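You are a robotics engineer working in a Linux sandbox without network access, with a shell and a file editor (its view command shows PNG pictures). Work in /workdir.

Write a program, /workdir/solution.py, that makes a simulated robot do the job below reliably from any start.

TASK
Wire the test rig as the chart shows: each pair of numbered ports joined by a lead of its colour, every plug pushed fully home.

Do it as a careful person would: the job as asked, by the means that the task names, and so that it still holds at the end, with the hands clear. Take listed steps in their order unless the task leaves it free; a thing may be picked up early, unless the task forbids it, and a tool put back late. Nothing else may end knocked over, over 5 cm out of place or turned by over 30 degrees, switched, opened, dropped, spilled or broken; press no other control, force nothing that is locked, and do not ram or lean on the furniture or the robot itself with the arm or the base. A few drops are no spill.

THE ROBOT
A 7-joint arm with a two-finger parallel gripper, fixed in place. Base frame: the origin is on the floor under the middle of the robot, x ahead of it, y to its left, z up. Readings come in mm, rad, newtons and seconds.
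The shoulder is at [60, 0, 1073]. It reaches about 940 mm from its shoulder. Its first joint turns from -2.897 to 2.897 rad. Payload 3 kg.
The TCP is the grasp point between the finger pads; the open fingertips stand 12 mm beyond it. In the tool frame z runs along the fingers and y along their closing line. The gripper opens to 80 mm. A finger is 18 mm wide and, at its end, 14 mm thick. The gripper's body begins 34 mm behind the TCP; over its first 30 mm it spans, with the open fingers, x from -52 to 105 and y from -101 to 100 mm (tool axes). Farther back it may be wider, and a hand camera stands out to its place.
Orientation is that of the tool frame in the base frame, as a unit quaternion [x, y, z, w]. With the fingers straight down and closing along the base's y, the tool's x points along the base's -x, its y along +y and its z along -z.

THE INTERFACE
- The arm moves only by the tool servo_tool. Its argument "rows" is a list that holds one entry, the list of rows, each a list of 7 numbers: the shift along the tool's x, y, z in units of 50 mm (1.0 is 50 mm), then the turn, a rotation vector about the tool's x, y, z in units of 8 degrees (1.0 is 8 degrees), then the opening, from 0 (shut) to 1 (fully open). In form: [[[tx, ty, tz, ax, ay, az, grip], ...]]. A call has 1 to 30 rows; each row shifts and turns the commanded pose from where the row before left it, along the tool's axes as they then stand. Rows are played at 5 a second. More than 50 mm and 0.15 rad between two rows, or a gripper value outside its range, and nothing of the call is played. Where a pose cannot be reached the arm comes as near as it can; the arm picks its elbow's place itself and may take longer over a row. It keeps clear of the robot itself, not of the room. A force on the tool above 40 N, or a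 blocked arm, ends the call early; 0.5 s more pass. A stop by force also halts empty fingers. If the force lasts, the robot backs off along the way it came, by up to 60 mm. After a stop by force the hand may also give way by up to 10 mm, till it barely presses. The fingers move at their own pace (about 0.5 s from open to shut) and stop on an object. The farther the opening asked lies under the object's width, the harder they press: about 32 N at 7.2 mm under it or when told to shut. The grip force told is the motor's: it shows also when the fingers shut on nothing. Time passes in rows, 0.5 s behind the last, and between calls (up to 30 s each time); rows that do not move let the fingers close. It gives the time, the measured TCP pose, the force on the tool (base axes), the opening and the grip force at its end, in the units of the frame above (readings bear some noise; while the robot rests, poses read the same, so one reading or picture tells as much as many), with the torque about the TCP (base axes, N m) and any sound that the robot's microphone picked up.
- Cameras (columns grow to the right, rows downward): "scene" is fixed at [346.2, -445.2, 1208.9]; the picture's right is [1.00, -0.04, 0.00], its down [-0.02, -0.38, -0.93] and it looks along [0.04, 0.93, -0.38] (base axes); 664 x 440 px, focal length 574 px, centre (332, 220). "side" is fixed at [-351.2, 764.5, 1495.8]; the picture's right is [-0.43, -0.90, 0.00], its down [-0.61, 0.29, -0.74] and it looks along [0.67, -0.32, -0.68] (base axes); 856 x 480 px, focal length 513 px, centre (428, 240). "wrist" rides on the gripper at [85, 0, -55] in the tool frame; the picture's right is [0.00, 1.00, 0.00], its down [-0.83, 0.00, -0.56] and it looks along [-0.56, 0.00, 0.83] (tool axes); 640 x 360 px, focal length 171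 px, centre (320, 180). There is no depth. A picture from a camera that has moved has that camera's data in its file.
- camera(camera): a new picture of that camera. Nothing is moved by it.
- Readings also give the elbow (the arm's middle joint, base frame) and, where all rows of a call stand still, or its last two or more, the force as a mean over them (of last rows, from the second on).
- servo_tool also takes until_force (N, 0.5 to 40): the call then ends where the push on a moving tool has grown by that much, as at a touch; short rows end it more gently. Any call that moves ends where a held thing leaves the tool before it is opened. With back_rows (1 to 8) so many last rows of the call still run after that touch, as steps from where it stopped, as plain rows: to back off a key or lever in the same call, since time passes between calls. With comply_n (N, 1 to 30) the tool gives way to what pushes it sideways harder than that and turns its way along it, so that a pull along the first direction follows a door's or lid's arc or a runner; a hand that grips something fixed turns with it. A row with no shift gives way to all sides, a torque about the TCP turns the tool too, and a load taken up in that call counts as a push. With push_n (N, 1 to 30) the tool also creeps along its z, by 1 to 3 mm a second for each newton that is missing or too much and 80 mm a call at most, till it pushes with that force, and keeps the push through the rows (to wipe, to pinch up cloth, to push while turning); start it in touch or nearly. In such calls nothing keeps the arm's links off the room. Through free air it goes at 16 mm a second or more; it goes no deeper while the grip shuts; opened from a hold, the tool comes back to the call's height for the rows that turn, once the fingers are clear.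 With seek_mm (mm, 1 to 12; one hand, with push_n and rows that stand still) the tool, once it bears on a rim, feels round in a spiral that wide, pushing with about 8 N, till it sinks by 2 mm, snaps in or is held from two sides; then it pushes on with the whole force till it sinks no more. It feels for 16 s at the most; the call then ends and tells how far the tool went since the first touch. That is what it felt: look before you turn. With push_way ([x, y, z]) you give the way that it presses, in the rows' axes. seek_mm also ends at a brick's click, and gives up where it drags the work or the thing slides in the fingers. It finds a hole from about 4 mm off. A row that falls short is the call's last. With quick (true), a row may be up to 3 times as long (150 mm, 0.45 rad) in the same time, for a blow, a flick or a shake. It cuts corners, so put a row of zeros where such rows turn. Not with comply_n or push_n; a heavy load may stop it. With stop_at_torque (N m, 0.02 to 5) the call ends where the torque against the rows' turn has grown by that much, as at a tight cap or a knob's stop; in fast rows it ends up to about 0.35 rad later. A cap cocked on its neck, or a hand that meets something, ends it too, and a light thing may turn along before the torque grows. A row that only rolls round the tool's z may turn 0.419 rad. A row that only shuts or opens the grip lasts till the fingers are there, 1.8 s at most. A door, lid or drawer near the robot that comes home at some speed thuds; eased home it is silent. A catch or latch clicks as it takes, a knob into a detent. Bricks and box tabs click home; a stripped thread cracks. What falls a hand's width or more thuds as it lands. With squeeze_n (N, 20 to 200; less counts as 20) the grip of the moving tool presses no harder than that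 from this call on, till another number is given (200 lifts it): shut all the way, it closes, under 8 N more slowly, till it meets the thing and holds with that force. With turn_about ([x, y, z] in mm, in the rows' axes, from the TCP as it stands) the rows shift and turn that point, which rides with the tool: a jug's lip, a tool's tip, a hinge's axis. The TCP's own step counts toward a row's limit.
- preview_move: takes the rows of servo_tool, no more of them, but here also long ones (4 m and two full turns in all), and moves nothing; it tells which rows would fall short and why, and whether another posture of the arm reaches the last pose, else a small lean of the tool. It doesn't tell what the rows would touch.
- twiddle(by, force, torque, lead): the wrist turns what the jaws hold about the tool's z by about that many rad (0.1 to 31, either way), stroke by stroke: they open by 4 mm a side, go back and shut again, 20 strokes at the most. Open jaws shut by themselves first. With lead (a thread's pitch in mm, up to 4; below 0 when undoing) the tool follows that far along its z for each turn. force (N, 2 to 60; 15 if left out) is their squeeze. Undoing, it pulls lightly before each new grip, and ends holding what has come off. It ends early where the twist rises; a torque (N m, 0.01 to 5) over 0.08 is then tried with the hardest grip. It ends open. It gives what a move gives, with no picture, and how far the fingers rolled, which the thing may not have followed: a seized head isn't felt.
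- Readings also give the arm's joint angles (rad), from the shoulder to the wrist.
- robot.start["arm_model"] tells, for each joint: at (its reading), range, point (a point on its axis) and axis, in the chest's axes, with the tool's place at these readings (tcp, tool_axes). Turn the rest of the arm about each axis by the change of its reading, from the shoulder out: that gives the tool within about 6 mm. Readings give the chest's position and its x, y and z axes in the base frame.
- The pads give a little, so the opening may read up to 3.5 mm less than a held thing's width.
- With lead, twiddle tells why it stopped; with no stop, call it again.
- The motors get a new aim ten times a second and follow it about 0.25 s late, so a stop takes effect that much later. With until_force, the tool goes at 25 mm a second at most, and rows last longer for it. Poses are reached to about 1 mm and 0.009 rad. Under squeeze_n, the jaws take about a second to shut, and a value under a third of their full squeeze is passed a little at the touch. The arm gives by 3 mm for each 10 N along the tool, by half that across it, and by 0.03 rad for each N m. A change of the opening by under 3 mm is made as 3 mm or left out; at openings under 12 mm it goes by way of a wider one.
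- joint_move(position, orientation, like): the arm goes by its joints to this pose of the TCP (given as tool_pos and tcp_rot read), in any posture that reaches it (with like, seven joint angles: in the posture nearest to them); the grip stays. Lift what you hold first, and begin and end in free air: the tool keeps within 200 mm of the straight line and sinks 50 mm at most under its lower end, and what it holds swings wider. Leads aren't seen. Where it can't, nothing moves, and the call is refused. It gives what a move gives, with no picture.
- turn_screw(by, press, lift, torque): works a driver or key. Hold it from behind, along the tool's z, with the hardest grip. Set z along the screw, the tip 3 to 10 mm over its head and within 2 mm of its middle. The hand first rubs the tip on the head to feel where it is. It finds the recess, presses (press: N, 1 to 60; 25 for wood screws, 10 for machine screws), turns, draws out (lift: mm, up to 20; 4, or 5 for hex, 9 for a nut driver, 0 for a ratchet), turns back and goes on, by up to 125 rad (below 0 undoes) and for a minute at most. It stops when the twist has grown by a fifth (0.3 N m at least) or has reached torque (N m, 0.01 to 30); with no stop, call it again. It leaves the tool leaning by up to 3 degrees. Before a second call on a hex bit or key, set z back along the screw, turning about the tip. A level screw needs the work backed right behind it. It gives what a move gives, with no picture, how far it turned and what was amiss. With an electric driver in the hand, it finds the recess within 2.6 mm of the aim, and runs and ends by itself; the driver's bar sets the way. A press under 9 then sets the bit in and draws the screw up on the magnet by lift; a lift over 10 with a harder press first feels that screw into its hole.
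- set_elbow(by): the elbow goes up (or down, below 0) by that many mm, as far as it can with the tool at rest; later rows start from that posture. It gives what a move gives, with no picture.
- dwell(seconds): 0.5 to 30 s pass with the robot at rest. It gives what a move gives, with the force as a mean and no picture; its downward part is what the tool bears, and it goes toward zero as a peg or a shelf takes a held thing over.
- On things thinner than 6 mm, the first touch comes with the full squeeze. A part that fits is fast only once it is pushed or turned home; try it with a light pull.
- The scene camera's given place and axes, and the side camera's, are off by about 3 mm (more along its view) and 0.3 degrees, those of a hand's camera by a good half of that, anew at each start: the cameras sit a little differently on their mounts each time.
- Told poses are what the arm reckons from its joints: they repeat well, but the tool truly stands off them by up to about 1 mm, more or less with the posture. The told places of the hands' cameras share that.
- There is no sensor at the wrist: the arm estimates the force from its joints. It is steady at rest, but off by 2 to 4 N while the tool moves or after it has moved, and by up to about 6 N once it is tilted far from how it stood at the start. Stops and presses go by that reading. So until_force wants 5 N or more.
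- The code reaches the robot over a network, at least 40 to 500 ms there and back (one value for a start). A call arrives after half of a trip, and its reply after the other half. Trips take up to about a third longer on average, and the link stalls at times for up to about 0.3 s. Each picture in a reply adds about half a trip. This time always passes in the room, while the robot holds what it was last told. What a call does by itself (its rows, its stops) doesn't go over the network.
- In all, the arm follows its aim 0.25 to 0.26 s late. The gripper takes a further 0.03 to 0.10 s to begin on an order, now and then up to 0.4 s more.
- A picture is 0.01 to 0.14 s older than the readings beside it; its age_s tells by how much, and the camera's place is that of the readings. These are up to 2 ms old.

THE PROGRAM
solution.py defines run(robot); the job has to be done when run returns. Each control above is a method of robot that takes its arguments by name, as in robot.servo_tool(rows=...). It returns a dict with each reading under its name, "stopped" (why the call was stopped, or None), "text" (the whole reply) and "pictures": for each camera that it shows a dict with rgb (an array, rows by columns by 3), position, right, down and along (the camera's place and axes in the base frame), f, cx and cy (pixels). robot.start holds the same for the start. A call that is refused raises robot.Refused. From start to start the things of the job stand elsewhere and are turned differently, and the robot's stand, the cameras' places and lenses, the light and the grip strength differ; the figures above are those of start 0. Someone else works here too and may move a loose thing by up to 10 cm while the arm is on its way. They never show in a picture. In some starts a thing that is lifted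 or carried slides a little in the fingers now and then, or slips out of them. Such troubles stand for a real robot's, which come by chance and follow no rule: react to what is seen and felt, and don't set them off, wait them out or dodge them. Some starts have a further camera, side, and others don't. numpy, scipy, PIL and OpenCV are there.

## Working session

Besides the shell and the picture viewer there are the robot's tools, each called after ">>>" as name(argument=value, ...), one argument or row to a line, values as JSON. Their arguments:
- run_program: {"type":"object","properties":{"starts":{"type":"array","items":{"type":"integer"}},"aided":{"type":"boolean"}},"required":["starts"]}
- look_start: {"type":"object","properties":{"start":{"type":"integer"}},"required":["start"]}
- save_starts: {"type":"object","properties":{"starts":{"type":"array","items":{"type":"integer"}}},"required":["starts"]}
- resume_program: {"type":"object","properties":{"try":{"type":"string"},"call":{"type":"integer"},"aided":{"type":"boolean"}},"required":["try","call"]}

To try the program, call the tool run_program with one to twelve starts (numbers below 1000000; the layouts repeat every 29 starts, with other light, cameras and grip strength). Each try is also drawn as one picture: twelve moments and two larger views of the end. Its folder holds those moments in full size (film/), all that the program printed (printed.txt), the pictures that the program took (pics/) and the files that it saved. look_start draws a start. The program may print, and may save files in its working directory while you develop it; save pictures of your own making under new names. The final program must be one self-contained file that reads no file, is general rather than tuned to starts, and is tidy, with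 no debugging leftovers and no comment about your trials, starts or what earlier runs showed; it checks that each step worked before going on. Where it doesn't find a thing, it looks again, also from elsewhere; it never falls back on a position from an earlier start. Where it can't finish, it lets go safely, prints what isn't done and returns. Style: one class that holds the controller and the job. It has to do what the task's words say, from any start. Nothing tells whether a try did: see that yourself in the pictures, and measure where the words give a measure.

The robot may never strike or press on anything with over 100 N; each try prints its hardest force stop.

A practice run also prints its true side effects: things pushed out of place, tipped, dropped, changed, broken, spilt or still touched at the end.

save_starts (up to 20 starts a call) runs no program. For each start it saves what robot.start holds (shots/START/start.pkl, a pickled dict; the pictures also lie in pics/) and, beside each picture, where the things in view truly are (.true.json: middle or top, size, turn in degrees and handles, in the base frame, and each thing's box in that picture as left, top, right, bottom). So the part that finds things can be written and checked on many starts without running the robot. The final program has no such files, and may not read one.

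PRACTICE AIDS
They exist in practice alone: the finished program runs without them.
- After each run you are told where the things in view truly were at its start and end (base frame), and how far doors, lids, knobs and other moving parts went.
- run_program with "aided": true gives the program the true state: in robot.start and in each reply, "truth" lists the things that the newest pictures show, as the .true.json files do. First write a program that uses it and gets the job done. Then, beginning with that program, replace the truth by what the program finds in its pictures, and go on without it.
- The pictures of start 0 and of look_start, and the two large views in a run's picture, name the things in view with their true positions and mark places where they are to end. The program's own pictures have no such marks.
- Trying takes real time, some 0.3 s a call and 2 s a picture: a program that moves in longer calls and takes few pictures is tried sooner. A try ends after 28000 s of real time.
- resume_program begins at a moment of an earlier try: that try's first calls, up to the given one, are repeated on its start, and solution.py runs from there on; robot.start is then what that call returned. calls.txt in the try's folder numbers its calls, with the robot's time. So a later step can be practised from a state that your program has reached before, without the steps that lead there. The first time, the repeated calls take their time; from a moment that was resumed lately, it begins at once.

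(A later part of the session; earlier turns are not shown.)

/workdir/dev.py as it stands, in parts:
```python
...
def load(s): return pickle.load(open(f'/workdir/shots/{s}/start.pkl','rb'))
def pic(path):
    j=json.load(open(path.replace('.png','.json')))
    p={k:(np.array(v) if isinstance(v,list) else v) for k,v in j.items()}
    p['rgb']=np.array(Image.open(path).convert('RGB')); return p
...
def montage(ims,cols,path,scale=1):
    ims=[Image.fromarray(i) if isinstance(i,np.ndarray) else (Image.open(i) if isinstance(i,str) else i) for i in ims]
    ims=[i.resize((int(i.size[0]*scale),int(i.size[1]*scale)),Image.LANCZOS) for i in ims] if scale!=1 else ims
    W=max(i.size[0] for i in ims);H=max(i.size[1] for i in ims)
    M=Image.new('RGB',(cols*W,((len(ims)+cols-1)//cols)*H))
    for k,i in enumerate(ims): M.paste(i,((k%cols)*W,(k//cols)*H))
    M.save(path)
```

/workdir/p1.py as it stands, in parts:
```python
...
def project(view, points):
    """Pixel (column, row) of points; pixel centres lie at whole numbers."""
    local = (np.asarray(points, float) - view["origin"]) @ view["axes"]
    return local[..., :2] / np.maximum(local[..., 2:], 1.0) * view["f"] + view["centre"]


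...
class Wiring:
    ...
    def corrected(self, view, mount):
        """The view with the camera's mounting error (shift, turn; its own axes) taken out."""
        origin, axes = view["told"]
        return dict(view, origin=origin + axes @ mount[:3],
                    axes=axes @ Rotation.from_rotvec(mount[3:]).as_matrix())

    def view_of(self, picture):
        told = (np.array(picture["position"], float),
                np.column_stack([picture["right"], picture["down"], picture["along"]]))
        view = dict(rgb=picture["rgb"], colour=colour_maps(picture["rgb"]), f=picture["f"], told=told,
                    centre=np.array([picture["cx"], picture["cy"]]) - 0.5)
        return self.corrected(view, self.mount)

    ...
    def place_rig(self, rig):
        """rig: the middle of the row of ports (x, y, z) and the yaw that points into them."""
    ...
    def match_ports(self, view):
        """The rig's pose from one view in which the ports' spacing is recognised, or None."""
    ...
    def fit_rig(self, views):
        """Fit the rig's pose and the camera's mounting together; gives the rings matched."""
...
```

>>> run_program(
  starts=[0,2,4,6,9,12,14,19],
)

```text
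start 0: the program ran to its end; ended at 26 s after 26 calls; force stops 0; side effects: none; picture: runs/005_start0/film.png
truly, at the start (base frame, mm): red lead middle [105.0, 606.0, 743.0]; red plug middle [163.0, 523.0, 746.0], turned 118.0 degrees; red plug middle [194.0, 551.0, 746.0], turned 122.0 degrees; red lead middle [506.0, 284.0, 743.0]; red plug middle [414.0, 330.0, 746.0], turned 100.0 degrees; red plug middle [440.0, 363.0, 746.0], turned 110.0 degrees; blue lead middle [56.0, 720.0, 743.0]; blue plug middle [114.0, 636.0, 746.0], turned 162.0 degrees; blue plug middle [143.0, 666.0, 746.0], turned 153.0 degrees; green lead middle [366.0, 485.0, 743.0]; green plug middle [263.0, 491.0, 746.0], turned -158.0 degrees; green plug middle [275.0, 532.0, 746.0], turned 149.0 degrees; blue lead middle [586.0, 293.0, 743.0]; blue plug middle [507.0, 359.0, 746.0], turned 157.0 degrees; blue plug middle [540.0, 385.0, 746.0], turned 143.0 degrees; red lead middle [225.0, 719.0, 743.0]
truly, at the end (base frame, mm): red lead middle [105.0, 606.0, 743.0]; red plug middle [163.0, 523.0, 746.0], turned 118.0 degrees; red plug middle [194.0, 551.0, 746.0], turned 122.0 degrees; red lead middle [506.0, 284.0, 743.0]; red plug middle [414.0, 330.0, 746.0], turned 100.0 degrees; red plug middle [440.0, 363.0, 746.0], turned 110.0 degrees; blue lead middle [56.0, 720.0, 743.0]; blue plug middle [114.0, 636.0, 746.0], turned 162.0 degrees; blue plug middle [143.0, 666.0, 746.0], turned 153.0 degrees; green lead middle [366.0, 485.0, 743.0]; green plug middle [263.0, 491.0, 746.0], turned -158.0 degrees; green plug middle [275.0, 532.0, 746.0], turned 149.0 degrees; blue lead middle [586.0, 293.0, 743.0]; blue plug middle [507.0, 359.0, 746.0], turned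 157.0 degrees; blue plug middle [540.0, 385.0, 746.0], turned 143.0 degrees; red lead middle [225.0, 719.0, 743.0]
[435.4896164  545.22273034 762.23975859   0.7846716 ]
[1.281, 0.161, -0.34, 2.45, -0.515, 0.056, 0.681]
fit [ 4.359403e+02  5.456375e+02  7.634230e+02  7.861000e-01 -2.000000e-04
  2.000000e-04  1.000000e-04  0.000000e+00  1.000000e-04  1.000000e-04] [14] 0.03847050802067997
[1.168, 0.25, -0.225, 2.279, -0.377, 0.086, 0.545]
[1.241, 0.447, -0.262, 2.447, -0.326, -0.091, 0.569]
[1.292, 0.588, -0.099, 1.979, 0.099, 0.578, 1.042]
[0.986, 0.803, 0.07, 1.408, 0.044, 1.272, 0.234]
[0.641, 0.489, 0.134, 2.168, -0.12, 0.49, -0.623]
[0.897, 0.532, -0.01, 2.077, 0.012, 0.536, 0.093]
fit [ 4.358745e+02  5.439772e+02  7.654134e+02  7.854000e-01 -8.937000e-01
  1.347000e+00 -2.421600e+00 -5.000000e-04 -2.000000e-04  8.000000e-04] [14, 14, 12, 6, 10, 6, 12] 0.14392499963160788
[0.508, 0.447, -0.063, 2.009, 0.049, 0.689, -0.379] [-0.4  1.1  0.5]
[0.822, 0.365, -0.021, 2.147, 0.007, 0.63, 0.01] [-0.4  0.2  0.3]
[1.096, 0.471, 0.075, 1.97, -0.054, 0.703, 0.414] [-0.5  0.6  0.6]
[1.349, 0.764, 0.119, 1.461, -0.105, 0.925, 0.71] [-0.1  0.6  1.1]

start 2: the program ran to its end; ended at 25 s after 26 calls; force stops 0; side effects: none; picture: runs/005_start2/film.png
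truly, at the start (base frame, mm): red lead middle [240.0, 595.0, 744.0]; red plug middle [298.0, 528.0, 746.0], turned 54.0 degrees; red plug middle [335.0, 548.0, 746.0], turned -174.0 degrees; red lead middle [629.0, 275.0, 743.0]; red plug middle [532.0, 272.0, 746.0], turned -129.0 degrees; red plug middle [540.0, 313.0, 746.0], turned 91.0 degrees; blue lead middle [158.0, 608.0, 743.0]; blue plug middle [178.0, 507.0, 746.0], turned 134.0 degrees; blue plug middle [217.0, 524.0, 746.0], turned 137.0 degrees; green lead middle [429.0, 362.0, 743.0]; green plug middle [327.0, 376.0, 746.0], turned -162.0 degrees; green plug middle [341.0, 415.0, 746.0], turned 146.0 degrees; blue lead middle [792.0, 251.0, 743.0]; blue plug middle [692.0, 275.0, 746.0], turned -124.0 degrees; blue plug middle [710.0, 313.0, 746.0], turned 171.0 degrees; red lead middle [176.0, 697.0, 743.0]
truly, at the end (base frame, mm): red lead middle [240.0, 595.0, 744.0]; red plug middle [298.0, 528.0, 746.0], turned 54.0 degrees; red plug middle [335.0, 548.0, 746.0], turned -174.0 degrees; red lead middle [629.0, 275.0, 743.0]; red plug middle [532.0, 272.0, 746.0], turned -129.0 degrees; red plug middle [540.0, 313.0, 746.0], turned 91.0 degrees; blue lead middle [158.0, 608.0, 743.0]; blue plug middle [178.0, 507.0, 746.0], turned 134.0 degrees; blue plug middle [217.0, 524.0, 746.0], turned 137.0 degrees; green lead middle [429.0, 362.0, 743.0]; green plug middle [327.0, 376.0, 746.0], turned -162.0 degrees; green plug middle [341.0, 415.0, 746.0], turned 146.0 degrees; blue lead middle [792.0, 251.0, 743.0]; blue plug middle [692.0, 275.0, 746.0], turned -124.0 degrees; blue plug middle [710.0, 313.0, 746.0], turned 171.0 degrees; red lead middle [176.0, 697.0, 743.0]
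[468.261732   509.91800494 764.16976839   0.77936364]
[0.857, 0.131, -0.021, 2.48, -0.6, 0.042, 0.649]
fit [ 4.691593e+02  5.100044e+02  7.643038e+02  7.884000e-01 -3.000000e-04
 -8.000000e-04 -1.000000e-03 -0.000000e+00 -3.000000e-04 -6.000000e-04] [14] 0.06972709622247919
[0.796, 0.227, 0.051, 2.304, -0.503, 0.077, 0.541]
[1.033, 0.433, -0.213, 2.45, -0.646, -0.11, 0.721]
[1.049, 0.545, 0.065, 2.053, -0.072, 0.55, 1.079]
[0.794, 0.773, 0.229, 1.48, -0.093, 1.246, 0.244]
[0.405, 0.504, 0.278, 2.157, -0.284, 0.513, -0.592]
[0.642, 0.529, 0.157, 2.094, -0.162, 0.529, 0.133]
fit [ 4.700384e+02  5.103118e+02  7.656809e+02  7.845000e-01  1.454900e+00
  1.066100e+00  2.891000e-01 -1.400000e-03 -3.800000e-03  9.000000e-04] [14, 14, 10, 7, 12, 8, 12] 0.3110476042237309
[0.258, 0.492, 0.12, 1.937, -0.086, 0.716, -0.36] [0.6 0.2 0.5]
[0.518, 0.377, 0.199, 2.142, -0.131, 0.634, 0.023] [ 0.2 -0.2 -0.2]
[0.824, 0.449, 0.276, 2.033, -0.195, 0.686, 0.438] [-0.  -0.1 -0.3]
[1.134, 0.698, 0.298, 1.614, -0.257, 0.871, 0.747] [ 0.1 -0.3  0. ]

start 4: the program ran to its end; ended at 28 s after 26 calls; force stops 0; side effects: none; picture: runs/005_start4/film.png
truly, at the start (base frame, mm): red lead middle [97.0, 638.0, 743.0]; red plug middle [137.0, 555.0, 746.0], turned 56.0 degrees; red plug middle [177.0, 569.0, 746.0], turned -176.0 degrees; red lead middle [499.0, 303.0, 744.0]; red plug middle [401.0, 322.0, 746.0], turned 117.0 degrees; red plug middle [415.0, 362.0, 746.0], turned 143.0 degrees; blue lead middle [152.0, 723.0, 743.0]; blue plug middle [206.0, 635.0, 746.0], turned 155.0 degrees; blue plug middle [237.0, 664.0, 746.0], turned 156.0 degrees; green lead middle [237.0, 392.0, 743.0]; green plug middle [162.0, 462.0, 746.0], turned 162.0 degrees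; green plug middle [197.0, 486.0, 746.0], turned 110.0 degrees; blue lead middle [565.0, 380.0, 743.0]; blue plug middle [465.0, 395.0, 746.0], turned 167.0 degrees; blue plug middle [477.0, 435.0, 746.0], turned 154.0 degrees; red lead middle [66.0, 736.0, 743.0]
truly, at the end (base frame, mm): red lead middle [97.0, 638.0, 743.0]; red plug middle [137.0, 555.0, 746.0], turned 56.0 degrees; red plug middle [177.0, 569.0, 746.0], turned -176.0 degrees; red lead middle [499.0, 303.0, 744.0]; red plug middle [401.0, 322.0, 746.0], turned 117.0 degrees; red plug middle [415.0, 362.0, 746.0], turned 143.0 degrees; blue lead middle [152.0, 723.0, 743.0]; blue plug middle [206.0, 635.0, 746.0], turned 155.0 degrees; blue plug middle [237.0, 664.0, 746.0], turned 156.0 degrees; green lead middle [237.0, 392.0, 743.0]; green plug middle [162.0, 462.0, 746.0], turned 162.0 degrees; green plug middle [197.0, 486.0, 746.0], turned 110.0 degrees; blue lead middle [565.0, 380.0, 743.0]; blue plug middle [465.0, 395.0, 746.0], turned 167.0 degrees; blue plug middle [477.0, 435.0, 746.0], turned 154.0 degrees; red lead middle [66.0, 736.0, 743.0]
[397.52351946 580.67129727 767.03936619   0.77487305]
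[0.717, 0.185, 0.305, 2.351, -0.92, 0.206, 1.094]
fit [ 3.975006e+02  5.817153e+02  7.668179e+02  7.788000e-01 -3.000000e-04
  8.000000e-04 -2.000000e-03 -0.000000e+00 -7.000000e-04 -1.500000e-03] [14] 0.12381467818907765
[0.712, 0.283, 0.298, 2.175, -0.899, 0.239, 1.035]
[0.855, 0.461, 0.136, 2.286, -1.18, 0.134, 1.344]
[0.855, 0.686, 0.428, 1.869, -0.428, 0.677, 1.456]
[0.698, 0.944, 0.593, 1.318, -0.353, 1.339, 0.518]
[0.176, 0.614, 0.674, 2.131, -0.668, 0.613, -0.155]
[0.41, 0.632, 0.559, 2.032, -0.552, 0.63, 0.565]
fit [ 3.995666e+02  5.814979e+02  7.660441e+02  7.872000e-01 -6.780000e-01
  2.033000e-01  1.751200e+00  1.000000e-04 -1.200000e-03 -5.900000e-03] [14, 14, 12, 8, 12, 6, 12] 0.1518030399746806
[-0.056, 0.497, 0.6, 2.053, -0.424, 0.714, 0.024] [-0.1  0.   0.5]
[0.246, 0.471, 0.649, 2.11, -0.442, 0.695, 0.4] [1.3 0.  0.6]
[0.648, 0.641, 0.651, 1.857, -0.518, 0.822, 0.78] [ 0.1 -0.6 -0.2]
[1.112, 0.976, 0.585, 1.232, -0.541, 1.091, 0.953] [ 0.5 -0.7 -0.1]

start 6: the program ran to its end; ended at 30 s after 26 calls; force stops 0; side effects: none; picture: runs/005_start6/film.png
truly, at the start (base frame, mm): red lead middle [215.0, 651.0, 745.0]; red plug middle [213.0, 549.0, 746.0], turned 10.0 degrees; red plug middle [254.0, 554.0, 746.0], turned 13.0 degrees; red lead middle [501.0, 225.0, 743.0]; red plug middle [457.0, 318.0, 746.0], turned 22.0 degrees; red plug middle [498.0, 328.0, 746.0], turned -170.0 degrees; blue lead middle [229.0, 663.0, 746.0]; blue plug middle [315.0, 605.0, 746.0], turned -50.0 degrees; blue plug middle [330.0, 644.0, 746.0], turned 60.0 degrees; green lead middle [330.0, 395.0, 743.0]; green plug middle [251.0, 461.0, 746.0], turned 165.0 degrees; green plug middle [284.0, 487.0, 746.0], turned 113.0 degrees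; blue lead middle [609.0, 279.0, 743.0]; blue plug middle [558.0, 368.0, 746.0], turned 137.0 degrees; blue plug middle [598.0, 381.0, 746.0], turned 123.0 degrees; red lead middle [177.0, 725.0, 745.0]
truly, at the end (base frame, mm): red lead middle [215.0, 651.0, 745.0]; red plug middle [213.0, 549.0, 746.0], turned 10.0 degrees; red plug middle [254.0, 554.0, 746.0], turned 13.0 degrees; red lead middle [501.0, 225.0, 743.0]; red plug middle [457.0, 318.0, 746.0], turned 22.0 degrees; red plug middle [498.0, 328.0, 746.0], turned -170.0 degrees; blue lead middle [229.0, 663.0, 746.0]; blue plug middle [315.0, 605.0, 746.0], turned -50.0 degrees; blue plug middle [330.0, 644.0, 746.0], turned 60.0 degrees; green lead middle [330.0, 395.0, 743.0]; green plug middle [251.0, 461.0, 746.0], turned 165.0 degrees; green plug middle [284.0, 487.0, 746.0], turned 113.0 degrees; blue lead middle [609.0, 279.0, 743.0]; blue plug middle [558.0, 368.0, 746.0], turned 137.0 degrees; blue plug middle [598.0, 381.0, 746.0], turned 123.0 degrees; red lead middle [177.0, 725.0, 745.0]
[470.9799834  581.40554082 764.85375367   0.78245817]
[1.236, 0.265, -0.274, 2.3, -0.246, 0.105, 0.449]
fit [ 4.712023e+02  5.810707e+02  7.654591e+02  7.877000e-01  0.000000e+00
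 -1.000000e-04 -2.000000e-04 -0.000000e+00 -0.000000e+00 -1.000000e-04] [14] 0.02812363351932845
[1.154, 0.361, -0.208, 2.11, -0.192, 0.14, 0.375]
[1.14, 0.511, -0.159, 2.29, -0.175, 0.003, 0.4]
[1.302, 0.698, -0.154, 1.773, 0.154, 0.686, 0.981]
[1.012, 1.002, 0.014, 1.037, 0.068, 1.44, 0.213]
[0.728, 0.585, 0.058, 1.976, -0.065, 0.581, -0.66]
[0.935, 0.637, -0.058, 1.876, 0.056, 0.632, 0.056]
fit [ 4.697070e+02  5.805182e+02  7.653718e+02  7.870000e-01  8.824000e-01
 -2.557000e-01 -4.999000e-01  1.300000e-03 -1.700000e-03 -4.000000e-04] [14, 14, 12, 7, 10, 7, 11] 0.12742933352541286
[0.59, 0.567, -0.126, 1.81, 0.098, 0.771, -0.375] [-0.1  0.   0.5]
[0.86, 0.485, -0.059, 1.948, 0.035, 0.71, -0.005] [-0.   0.5  0.3]
[1.154, 0.59, -0.014, 1.766, 0.005, 0.789, 0.354] [ 0.3  0.1 -0.2]
[1.382, 0.915, 0.035, 1.19, -0.035, 1.042, 0.635] [-0.3  0.1 -0.7]

start 9: the program ran to its end; ended at 26 s after 26 calls; force stops 0; side effects: none; picture: runs/005_start9/film.png
truly, at the start (base frame, mm): red lead middle [489.0, -40.0, 743.0]; red plug middle [430.0, -124.0, 746.0], turned 22.0 degrees; red plug middle [468.0, -141.0, 746.0], turned 35.0 degrees; red lead middle [132.0, -391.0, 743.0]; red plug middle [193.0, -308.0, 746.0], turned 5.0 degrees; red plug middle [221.0, -340.0, 746.0], turned 21.0 degrees; blue lead middle [572.0, -111.0, 743.0]; blue plug middle [520.0, -197.0, 746.0], turned 74.0 degrees; blue plug middle [558.0, -215.0, 746.0], turned 108.0 degrees; green lead middle [322.0, -254.0, 743.0]; green plug middle [379.0, -168.0, 746.0], turned 82.0 degrees; green plug middle [408.0, -198.0, 746.0], turned 30.0 degrees; blue lead middle [258.0, -520.0, 743.0]; blue plug middle [297.0, -425.0, 746.0], turned 85.0 degrees; blue plug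 middle [332.0, -448.0, 746.0], turned 71.0 degrees; red lead middle [681.0, -79.0, 743.0]
truly, at the end (base frame, mm): red lead middle [489.0, -40.0, 743.0]; red plug middle [430.0, -124.0, 746.0], turned 22.0 degrees; red plug middle [468.0, -141.0, 746.0], turned 35.0 degrees; red lead middle [132.0, -391.0, 743.0]; red plug middle [193.0, -308.0, 746.0], turned 5.0 degrees; red plug middle [221.0, -340.0, 746.0], turned 21.0 degrees; blue lead middle [572.0, -111.0, 743.0]; blue plug middle [520.0, -197.0, 746.0], turned 74.0 degrees; blue plug middle [558.0, -215.0, 746.0], turned 108.0 degrees; green lead middle [322.0, -254.0, 743.0]; green plug middle [379.0, -168.0, 746.0], turned 82.0 degrees; green plug middle [408.0, -198.0, 746.0], turned 30.0 degrees; blue lead middle [258.0, -520.0, 743.0]; blue plug middle [297.0, -425.0, 746.0], turned 85.0 degrees; blue plug middle [332.0, -448.0, 746.0], turned 71.0 degrees; red lead middle [681.0, -79.0, 743.0]
[ 474.1368955  -366.39952029  767.34026277   -0.78943861]
[-0.958, -0.117, 0.143, 2.81, -0.529, -0.059, 0.515]
fit [ 4.733228e+02 -3.653057e+02  7.674514e+02 -7.893000e-01 -7.000000e-04
 -3.000000e-04  2.500000e-03 -0.000000e+00 -4.000000e-04 -9.000000e-04] [14] 0.08902334909981846
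[-0.99, -0.021, 0.178, 2.646, -0.527, -0.033, 0.511]
[-1.08, 0.309, 0.169, 2.491, -2.07, 0.007, 1.936]
[-0.972, 0.379, 0.454, 2.417, -0.415, 0.415, 1.323]
[-1.264, 0.588, 0.679, 1.967, -0.33, 1.082, 0.386]
[-1.73, 0.401, 0.667, 2.463, -0.606, 0.428, -0.45]
[-1.47, 0.393, 0.559, 2.429, -0.506, 0.422, 0.314]
fit [ 4.748720e+02 -3.651935e+02  7.669872e+02 -7.870000e-01  1.303400e+00
  4.273000e-01  1.183400e+00  1.000000e-03 -3.000000e-04 -1.300000e-03] [14, 13, 10, 8, 10, 7, 10] 0.15213938669204197
[-1.888, 0.379, 0.55, 2.206, -0.319, 0.637, -0.323] [ 0.4 -0.8 -0.6]
[-1.669, 0.202, 0.698, 2.473, -0.258, 0.525, 0.033] [0.5 0.8 0.2]
[-1.321, 0.283, 0.801, 2.409, -0.379, 0.565, 0.572] [ 0.4  0.5 -0.3]
[-0.848, 0.546, 0.73, 2.042, -0.534, 0.749, 1.002] [ 0.3  0.7 -0.4]

start 12: the program ran to its end; ended at 33 s after 26 calls; force stops 0; side effects: none; picture: runs/005_start12/film.png
truly, at the start (base frame, mm): red lead middle [181.0, 674.0, 743.0]; red plug middle [233.0, 597.0, 746.0], turned 69.0 degrees; red plug middle [262.0, 628.0, 746.0], turned -155.0 degrees; red lead middle [482.0, 296.0, 743.0]; red plug middle [402.0, 339.0, 746.0], turned -150.0 degrees; red plug middle [430.0, 371.0, 746.0], turned 81.0 degrees; blue lead middle [37.0, 746.0, 743.0]; blue plug middle [117.0, 681.0, 746.0], turned 175.0 degrees; blue plug middle [136.0, 719.0, 746.0], turned 83.0 degrees; green lead middle [404.0, 383.0, 743.0]; green plug middle [302.0, 392.0, 746.0], turned -158.0 degrees; green plug middle [314.0, 433.0, 746.0], turned 146.0 degrees; blue lead middle [602.0, 321.0, 743.0]; blue plug middle [505.0, 356.0, 746.0], turned 178.0 degrees; blue plug middle [527.0, 392.0, 746.0], turned 165.0 degrees; red lead middle [222.0, 782.0, 743.0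]
truly, at the end (base frame, mm): red lead middle [181.0, 674.0, 743.0]; red plug middle [233.0, 597.0, 746.0], turned 69.0 degrees; red plug middle [262.0, 628.0, 746.0], turned -155.0 degrees; red lead middle [482.0, 296.0, 743.0]; red plug middle [402.0, 339.0, 746.0], turned -150.0 degrees; red plug middle [430.0, 371.0, 746.0], turned 81.0 degrees; blue lead middle [37.0, 746.0, 743.0]; blue plug middle [117.0, 681.0, 746.0], turned 175.0 degrees; blue plug middle [136.0, 719.0, 746.0], turned 83.0 degrees; green lead middle [404.0, 383.0, 743.0]; green plug middle [302.0, 392.0, 746.0], turned -158.0 degrees; green plug middle [314.0, 433.0, 746.0], turned 146.0 degrees; blue lead middle [602.0, 321.0, 743.0]; blue plug middle [505.0, 356.0, 746.0], turned 178.0 degrees; blue plug middle [527.0, 392.0, 746.0], turned 165.0 degrees; red lead middle [222.0, 782.0, 743.0]
[433.90083856 613.10124597 766.66015447   0.7720593 ]
[0.895, 0.283, 0.117, 2.217, -0.757, 0.206, 0.937]
fit [ 4.337075e+02  6.128928e+02  7.647085e+02  7.830000e-01 -9.000000e-04
  1.000000e-03  2.000000e-03 -0.000000e+00 -2.000000e-04 -5.000000e-04] [14] 0.08345220407762306
[0.864, 0.382, 0.14, 2.035, -0.705, 0.243, 0.845]
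[0.974, 0.531, 0.021, 2.192, -0.826, 0.112, 1.018]
[1.005, 0.752, 0.25, 1.695, -0.258, 0.728, 1.306]
[0.876, 1.1, 0.401, 0.93, -0.241, 1.494, 0.401]
[0.379, 0.656, 0.49, 1.962, -0.499, 0.642, -0.293]
[0.616, 0.684, 0.358, 1.852, -0.368, 0.67, 0.412]
fit [ 4.361987e+02  6.159902e+02  7.669821e+02  7.840000e-01  6.796000e-01
  4.123600e+00  2.372600e+00 -1.000000e-04 -2.000000e-04 -1.300000e-03] [14, 13, 12, 6, 10, 7, 11] 0.1268823506427026
[0.223, 0.559, 0.349, 1.862, -0.265, 0.766, -0.068] [-0.   0.3 -0.1]
[0.506, 0.531, 0.398, 1.923, -0.3, 0.747, 0.297] [-0.2  0.6  0.2]
[0.855, 0.696, 0.415, 1.655, -0.351, 0.869, 0.634] [ 0.5  0.8 -1.3]
[1.264, 1.119, 0.384, 0.871, -0.37, 1.21, 0.792] [ 1.5  0.  -0.5]

start 14: the program ran to its end; ended at 33 s after 26 calls; force stops 0; side effects: none; picture: runs/005_start14/film.png
truly, at the start (base frame, mm): red lead middle [505.0, 327.0, 744.0]; red plug middle [510.0, 223.0, 746.0], turned -3.0 degrees; red plug middle [547.0, 235.0, 746.0], turned 17.0 degrees; red lead middle [478.0, -183.0, 745.0]; red plug middle [408.0, -104.0, 746.0], turned 112.0 degrees; red plug middle [448.0, -90.0, 746.0], turned 168.0 degrees; blue lead middle [470.0, 327.0, 743.0]; blue plug middle [430.0, 238.0, 746.0], turned 170.0 degrees; blue plug middle [467.0, 221.0, 746.0], turned 15.0 degrees; green lead middle [459.0, -36.0, 743.0]; green plug middle [499.0, 48.0, 746.0], turned 119.0 degrees; green plug middle [538.0, 34.0, 746.0], turned 19.0 degrees; blue lead middle [628.0, -197.0, 743.0]; blue plug middle [574.0, -111.0, 746.0], turned 117.0 degrees; blue plug middle [613.0, -94.0, 746.0], turned 104.0 degrees; red lead middle [699.0, 482.0, 743.0]
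truly, at the end (base frame, mm): red lead middle [505.0, 327.0, 744.0]; red plug middle [510.0, 223.0, 746.0], turned -3.0 degrees; red plug middle [547.0, 235.0, 746.0], turned 17.0 degrees; red lead middle [478.0, -183.0, 745.0]; red plug middle [408.0, -104.0, 746.0], turned 112.0 degrees; red plug middle [448.0, -90.0, 746.0], turned 168.0 degrees; blue lead middle [470.0, 327.0, 743.0]; blue plug middle [430.0, 238.0, 746.0], turned 170.0 degrees; blue plug middle [467.0, 221.0, 746.0], turned 15.0 degrees; green lead middle [459.0, -36.0, 743.0]; green plug middle [499.0, 48.0, 746.0], turned 119.0 degrees; green plug middle [538.0, 34.0, 746.0], turned 19.0 degrees; blue lead middle [628.0, -197.0, 743.0]; blue plug middle [574.0, -111.0, 746.0], turned 117.0 degrees; blue plug middle [613.0, -94.0, 746.0], turned 104.0 degrees; red lead middle [699.0, 482.0, 743.0]
[6.40094128e+02 7.70436241e+01 7.62909311e+02 3.16411929e-03]
[-0.62, -0.023, 0.644, 2.66, -0.859, 0.002, 0.883]
fit [ 6.407658e+02  7.627460e+01  7.636023e+02  2.500000e-03  6.000000e-04
 -1.000000e-04  8.000000e-04 -0.000000e+00  4.000000e-04  7.000000e-04] [14] 0.07188919357543
[-0.726, 0.115, 0.744, 2.463, -1.014, 0.087, 0.981]
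[-0.571, 0.408, 0.539, 2.468, -1.78, 0.171, 1.646]
[-0.443, 0.602, 0.768, 2.234, -0.782, 0.597, 1.614]
[-0.588, 0.86, 0.942, 1.784, -0.6, 1.239, 0.6]
[-1.189, 0.698, 1.005, 2.33, -1.045, 0.679, -0.089]
[-0.942, 0.654, 0.902, 2.276, -0.929, 0.646, 0.661]
fit [6.417676e+02 7.792650e+01 7.646976e+02 1.200000e-03 6.783000e-01
 1.402600e+00 1.021400e+00 9.000000e-04 1.600000e-03 3.400000e-03] [14, 14, 11, 8, 11, 6, 12] 0.13143491045411793
[-1.436, 0.618, 1.0, 2.147, -0.761, 0.787, 0.056] [0.5 0.4 0.4]
[-1.203, 0.504, 1.098, 2.34, -0.74, 0.698, 0.449] [ 1.  -0.3 -0.1]
[-0.686, 0.576, 1.035, 2.224, -0.761, 0.757, 0.876] [ 0.3  0.4 -0.6]
[-0.134, 0.806, 0.918, 1.815, -0.794, 0.941, 1.141] [-0.2 -0.1 -0.8]

start 19: the program ran to its end; ended at 35 s after 26 calls; force stops 0; side effects: none; picture: runs/005_start19/film.png
truly, at the start (base frame, mm): red lead middle [112.0, 550.0, 743.0]; red plug middle [133.0, 450.0, 746.0], turned 70.0 degrees; red plug middle [171.0, 466.0, 746.0], turned 82.0 degrees; red lead middle [582.0, 151.0, 743.0]; red plug middle [485.0, 183.0, 746.0], turned 108.0 degrees; red plug middle [506.0, 219.0, 746.0], turned 118.0 degrees; blue lead middle [194.0, 636.0, 745.0]; blue plug middle [228.0, 541.0, 746.0], turned 123.0 degrees; blue plug middle [265.0, 561.0, 746.0], turned 55.0 degrees; green lead middle [388.0, 223.0, 743.0]; green plug middle [304.0, 282.0, 746.0], turned 170.0 degrees; green plug middle [334.0, 311.0, 746.0], turned 118.0 degrees; blue lead middle [546.0, 249.0, 743.0]; blue plug middle [445.0, 268.0, 746.0], turned -174.0 degrees; blue plug middle [462.0, 307.0, 746.0], turned 172.0 degrees; red lead middle [89.0, 676.0, 743.0]
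truly, at the end (base frame, mm): red lead middle [112.0, 550.0, 743.0]; red plug middle [133.0, 450.0, 746.0], turned 70.0 degrees; red plug middle [171.0, 466.0, 746.0], turned 82.0 degrees; red lead middle [582.0, 151.0, 743.0]; red plug middle [485.0, 183.0, 746.0], turned 108.0 degrees; red plug middle [506.0, 219.0, 746.0], turned 118.0 degrees; blue lead middle [194.0, 636.0, 745.0]; blue plug middle [228.0, 541.0, 746.0], turned 123.0 degrees; blue plug middle [265.0, 561.0, 746.0], turned 55.0 degrees; green lead middle [388.0, 223.0, 743.0]; green plug middle [304.0, 282.0, 746.0], turned 170.0 degrees; green plug middle [334.0, 311.0, 746.0], turned 118.0 degrees; blue lead middle [546.0, 249.0, 743.0]; blue plug middle [445.0, 268.0, 746.0], turned -174.0 degrees; blue plug middle [462.0, 307.0, 746.0], turned 172.0 degrees; red lead middle [89.0, 676.0, 743.0]
[433.40099808 471.51857622 765.65478322   0.7823684 ]
[0.606, 0.012, 0.201, 2.616, -0.812, 0.023, 0.831]
fit [ 4.344709e+02  4.719981e+02  7.644651e+02  7.848000e-01  0.000000e+00
  1.000000e-04 -1.000000e-04 -0.000000e+00 -1.000000e-04 -3.000000e-04] [14] 0.057560611842546905
[0.593, 0.113, 0.216, 2.449, -0.752, 0.051, 0.763]
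[0.918, 0.382, -0.176, 2.405, -1.665, -0.068, 1.66]
[0.763, 0.476, 0.351, 2.225, -0.337, 0.492, 1.297]
[0.525, 0.689, 0.531, 1.737, -0.274, 1.157, 0.38]
[0.058, 0.468, 0.567, 2.323, -0.548, 0.476, -0.41]
[0.321, 0.468, 0.44, 2.271, -0.426, 0.476, 0.318]
fit [ 4.347236e+02  4.751942e+02  7.657424e+02  7.859000e-01  2.164900e+00
  2.410800e+00  1.821500e+00  1.100000e-03 -4.000000e-04 -0.000000e+00] [14, 14, 12, 6, 12, 7, 12] 0.10237441679507242
[-0.089, 0.419, 0.429, 2.114, -0.272, 0.66, -0.26] [0.1 0.4 0.4]
[0.164, 0.298, 0.529, 2.316, -0.271, 0.579, 0.117] [-0.2  0.7  0.8]
[0.496, 0.394, 0.613, 2.208, -0.379, 0.637, 0.595] [ 0.8 -0.1  0.1]
[0.911, 0.651, 0.574, 1.803, -0.466, 0.824, 0.93] [ 0.7 -0.7 -0. ]
```

```bash
cd /workdir; ls runs; cat runs/005_start0/printed.txt; grep -h fit runs/*/printed.txt
```

```text
002_start0
003_start0
004_start0
005_start0
005_start12
005_start14
005_start19
005_start2
005_start4
005_start6
005_start9
[435.4896164  545.22273034 762.23975859   0.7846716 ]
[1.281, 0.161, -0.34, 2.45, -0.515, 0.056, 0.681]
fit [ 4.359403e+02  5.456375e+02  7.634230e+02  7.861000e-01 -2.000000e-04
  2.000000e-04  1.000000e-04  0.000000e+00  1.000000e-04  1.000000e-04] [14] 0.03847050802067997
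[1.168, 0.25, -0.225, 2.279, -0.377, 0.086, 0.545]
[1.241, 0.447, -0.262, 2.447, -0.326, -0.091, 0.569]
[1.292, 0.588, -0.099, 1.979, 0.099, 0.578, 1.042]
[0.986, 0.803, 0.07, 1.408, 0.044, 1.272, 0.234]
[0.641, 0.489, 0.134, 2.168, -0.12, 0.49, -0.623]
[0.897, 0.532, -0.01, 2.077, 0.012, 0.536, 0.093]
fit [ 4.358745e+02  5.439772e+02  7.654134e+02  7.854000e-01 -8.937000e-01
  1.347000e+00 -2.421600e+00 -5.000000e-04 -2.000000e-04  8.000000e-04] [14, 14, 12, 6, 10, 6, 12] 0.14392499963160788
[0.508, 0.447, -0.063, 2.009, 0.049, 0.689, -0.379] [-0.4  1.1  0.5]
[0.822, 0.365, -0.021, 2.147, 0.007, 0.63, 0.01] [-0.4  0.2  0.3]
[1.096, 0.471, 0.075, 1.97, -0.054, 0.703, 0.414] [-0.5  0.6  0.6]
[1.349, 0.764, 0.119, 1.461, -0.105, 0.925, 0.71] [-0.1  0.6  1.1]
fit [ 4.359403e+02  5.456375e+02  7.634230e+02  7.861000e-01 -2.000000e-04
fit [ 4.358745e+02  5.439772e+02  7.654134e+02  7.854000e-01 -8.937000e-01
fit [ 4.337075e+02  6.128928e+02  7.647085e+02  7.830000e-01 -9.000000e-04
fit [ 4.361987e+02  6.159902e+02  7.669821e+02  7.840000e-01  6.796000e-01
fit [ 6.407658e+02  7.627460e+01  7.636023e+02  2.500000e-03  6.000000e-04
fit [6.417676e+02 7.792650e+01 7.646976e+02 1.200000e-03 6.783000e-01
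fit [ 4.344709e+02  4.719981e+02  7.644651e+02  7.848000e-01  0.000000e+00
fit [ 4.347236e+02  4.751942e+02  7.657424e+02  7.859000e-01  2.164900e+00
fit [ 4.691593e+02  5.100044e+02  7.643038e+02  7.884000e-01 -3.000000e-04
fit [ 4.700384e+02  5.103118e+02  7.656809e+02  7.845000e-01  1.454900e+00
fit [ 3.975006e+02  5.817153e+02  7.668179e+02  7.788000e-01 -3.000000e-04
fit [ 3.995666e+02  5.814979e+02  7.660441e+02  7.872000e-01 -6.780000e-01
fit [ 4.712023e+02  5.810707e+02  7.654591e+02  7.877000e-01  0.000000e+00
fit [ 4.697070e+02  5.805182e+02  7.653718e+02  7.870000e-01  8.824000e-01
fit [ 4.733228e+02 -3.653057e+02  7.674514e+02 -7.893000e-01 -7.000000e-04
fit [ 4.748720e+02 -3.651935e+02  7.669872e+02 -7.870000e-01  1.303400e+00
```

```bash
cd /workdir; cat >> dev.py <<'E'
def wr(run): return sorted(glob.glob(f'/workdir/runs/{run}/pics/*wrist.png'))
E
python3 -c "
from dev import *
S=[0,2,4,6,9,12,14,19]
montage([wr(f'005_start{s}')[3] for s in S],2,'v/a.png')
import p1,re
out=[]
for s in S:
    w=p1.Wiring.__new__(p1.Wiring);w.mount=np.zeros(6)
    vs=[w.view_of(pic(f)) for f in wr(f'005_start{s}')]
    w.place_rig(w.match_ports(vs[2]));w.fit_rig(vs[2:9]);vs=[w.corrected(v,w.mount) for v in vs]
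    pickle.dump((w.rig,w.mount),open(f'runs/005_start{s}/cal.pkl','wb'))
    A,O=np.meshgrid(np.arange(-550,550.),np.arange(-60,380.))
    X=w.rig[:3]+A[...,None]*w.along-O[...,None]*w.inward-22*p1.UP
    best=np.full(A.shape,1e9);im=np.zeros(A.shape+(3,),np.uint8)
    for v in vs[9:13]:
        uv=p1.project(v,X).astype(np.float32);d=np.linalg.norm(X-v['origin'],axis=-1)
        ok=(uv[...,0]>0)&(uv[...,0]<639)&(uv[...,1]>0)&(uv[...,1]<310)&(d<best)
        im[ok]=cv2.remap(v['rgb'],uv[...,0],uv[...,1],cv2.INTER_CUBIC)[ok];best[ok]=d[ok]
    out.append(im)
montage(out,2,'v/b.png',0.8)
" >/dev/null
```

```text
(no output)
```

View /workdir/v/a.png

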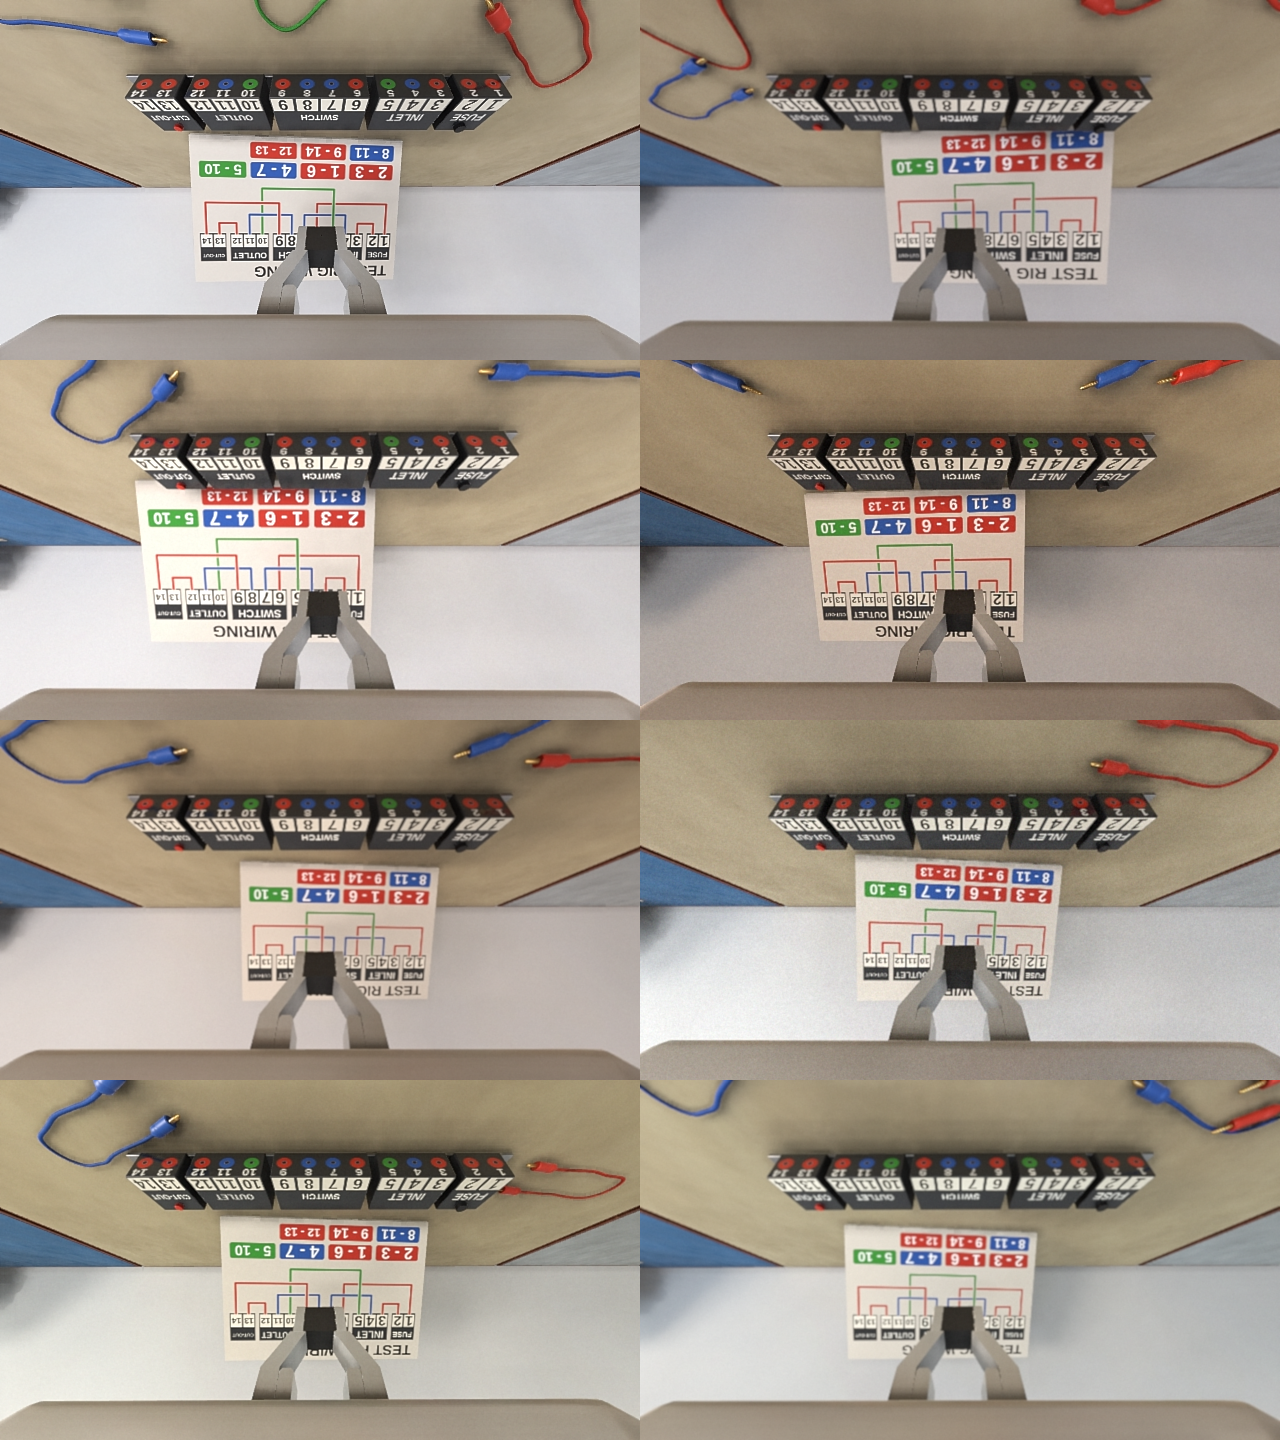

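View /workdir/v/b.png

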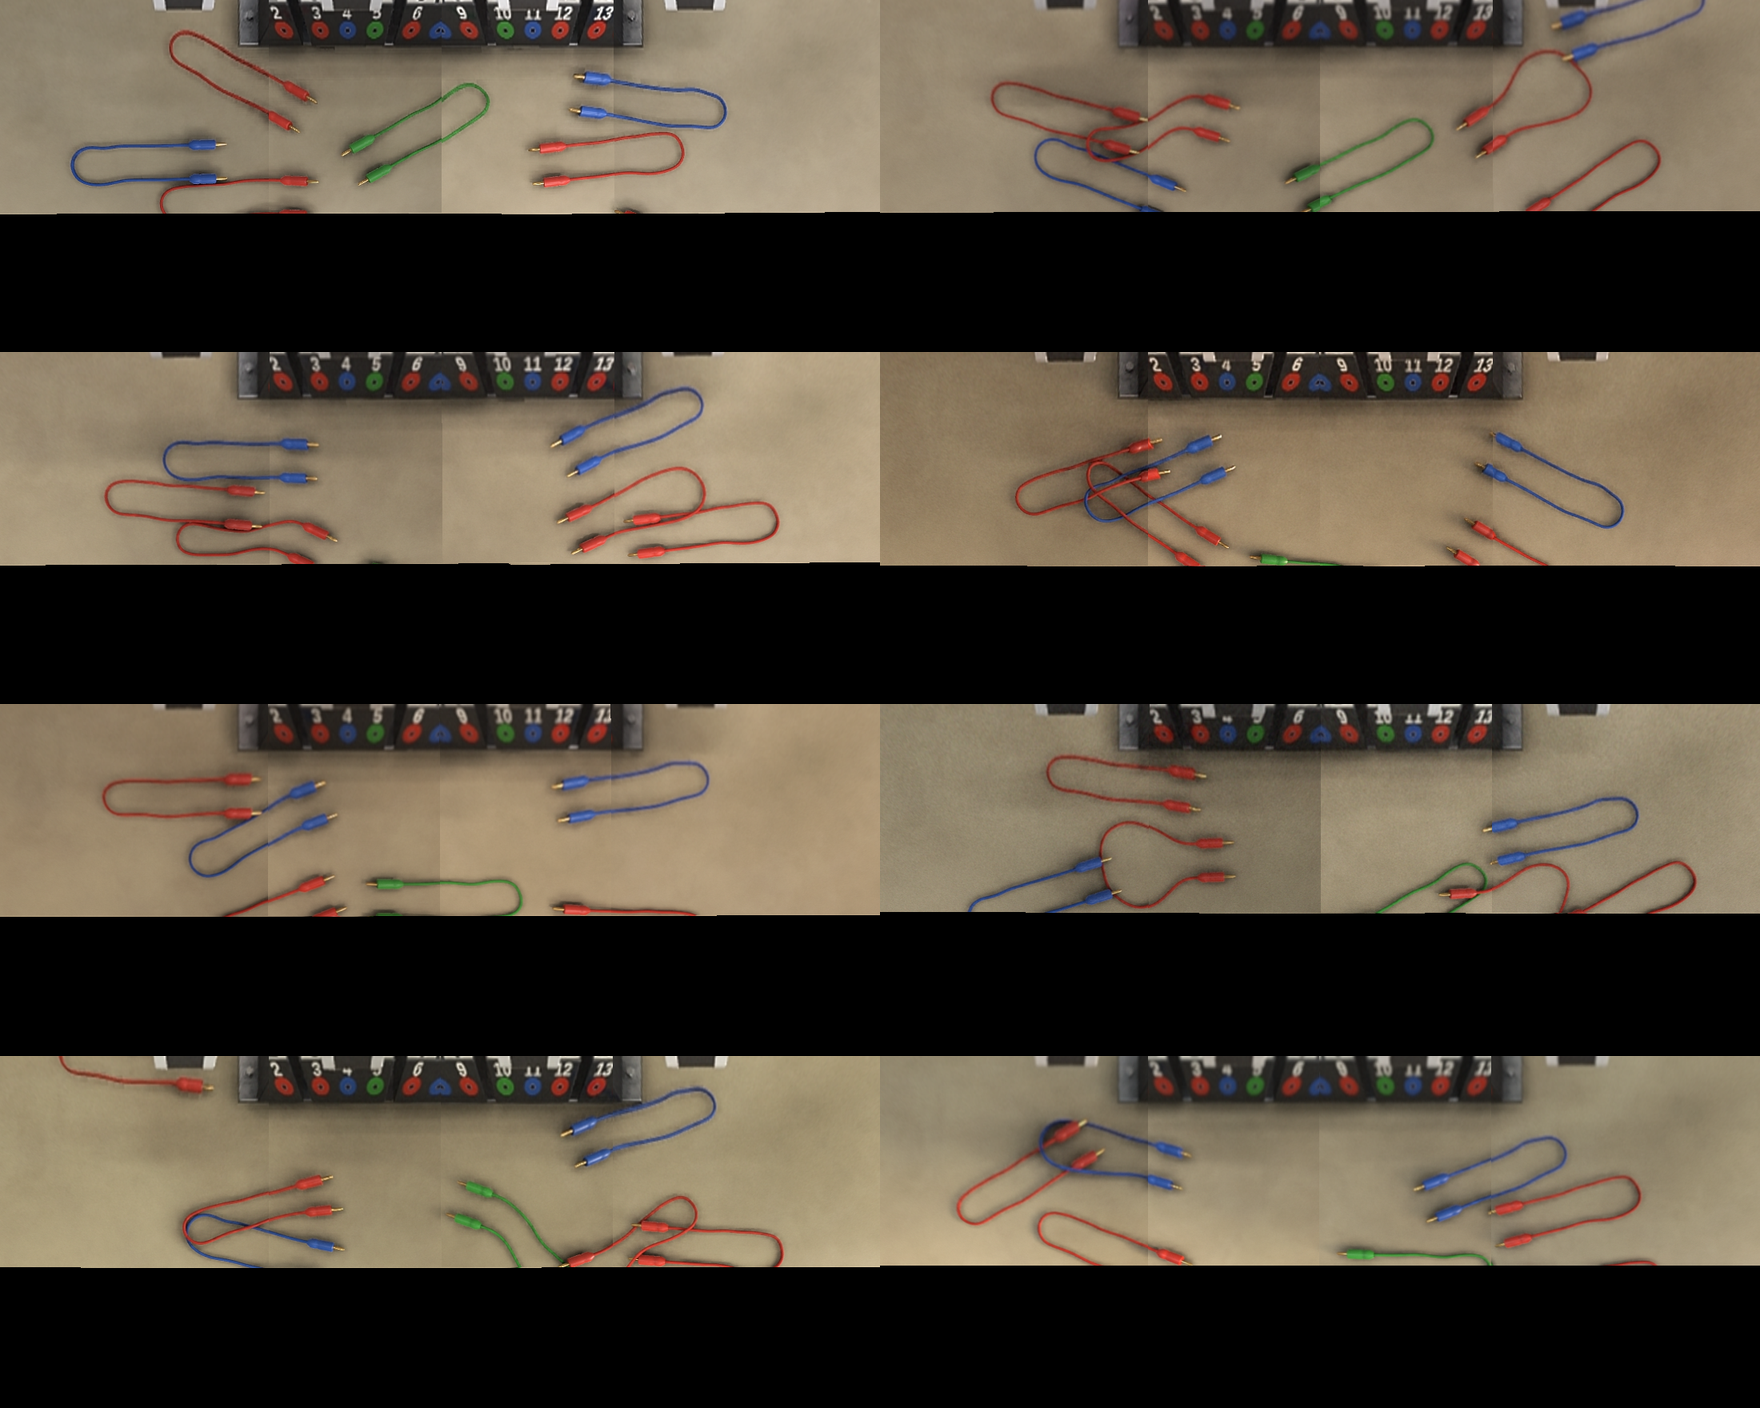

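```bash
cd /workdir; cat > t1.py <<'E'
from dev import *
import p1
w=p1.Wiring.__new__(p1.Wiring);w.mount=np.zeros(6)
rig,w.mount=pickle.load(open('runs/005_start0/cal.pkl','rb'))
out=[]
for f,c,d in [('runs/002_start0/pics/018_wrist.png',(440,363,746),(440-457,363-350)),('runs/002_start0/pics/016_wrist.png',(440,363,746),(440-457,363-350)),('runs/002_start0/pics/027_wrist.png',(143,666,746),(15,-14)),('runs/002_start0/pics/022_wrist.png',(275,532,746),(-20,6))]:
    v=w.view_of(pic(f));c=np.array(c,float);a=np.array([*d,0.]);a/=np.linalg.norm(a)
    s=np.cross(a,c-v['origin']);s/=np.linalg.norm(s)
    X,Y=np.meshgrid(np.arange(-30,30,.08),np.arange(-10,10,.08))
    uv=p1.project(v,c+X[...,None]*a+Y[...,None]*s).astype(np.float32)
    im=cv2.remap(v['rgb'],uv[...,0],uv[...,1],cv2.INTER_CUBIC)
    for k in range(-30,30,2):
        x=int((k+30)/.08);cv2.line(im,(x,0),(x,25 if k%10==0 else 10),(0,0,0),1)
    for k in range(-10,10,2):
        y=int((k+10)/.08);cv2.line(im,(0,y),(12,y),(0,0,0),1)
    print(np.degrees(np.arccos(a@(c-v['origin'])/np.linalg.norm(c-v['origin']))))
    out.append(im)
montage(out,2,'v/a.png')
E
python3 t1.py
```

```text
104.5999720289787
55.93218901193292
138.14290926693923
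86.35624919412692
```

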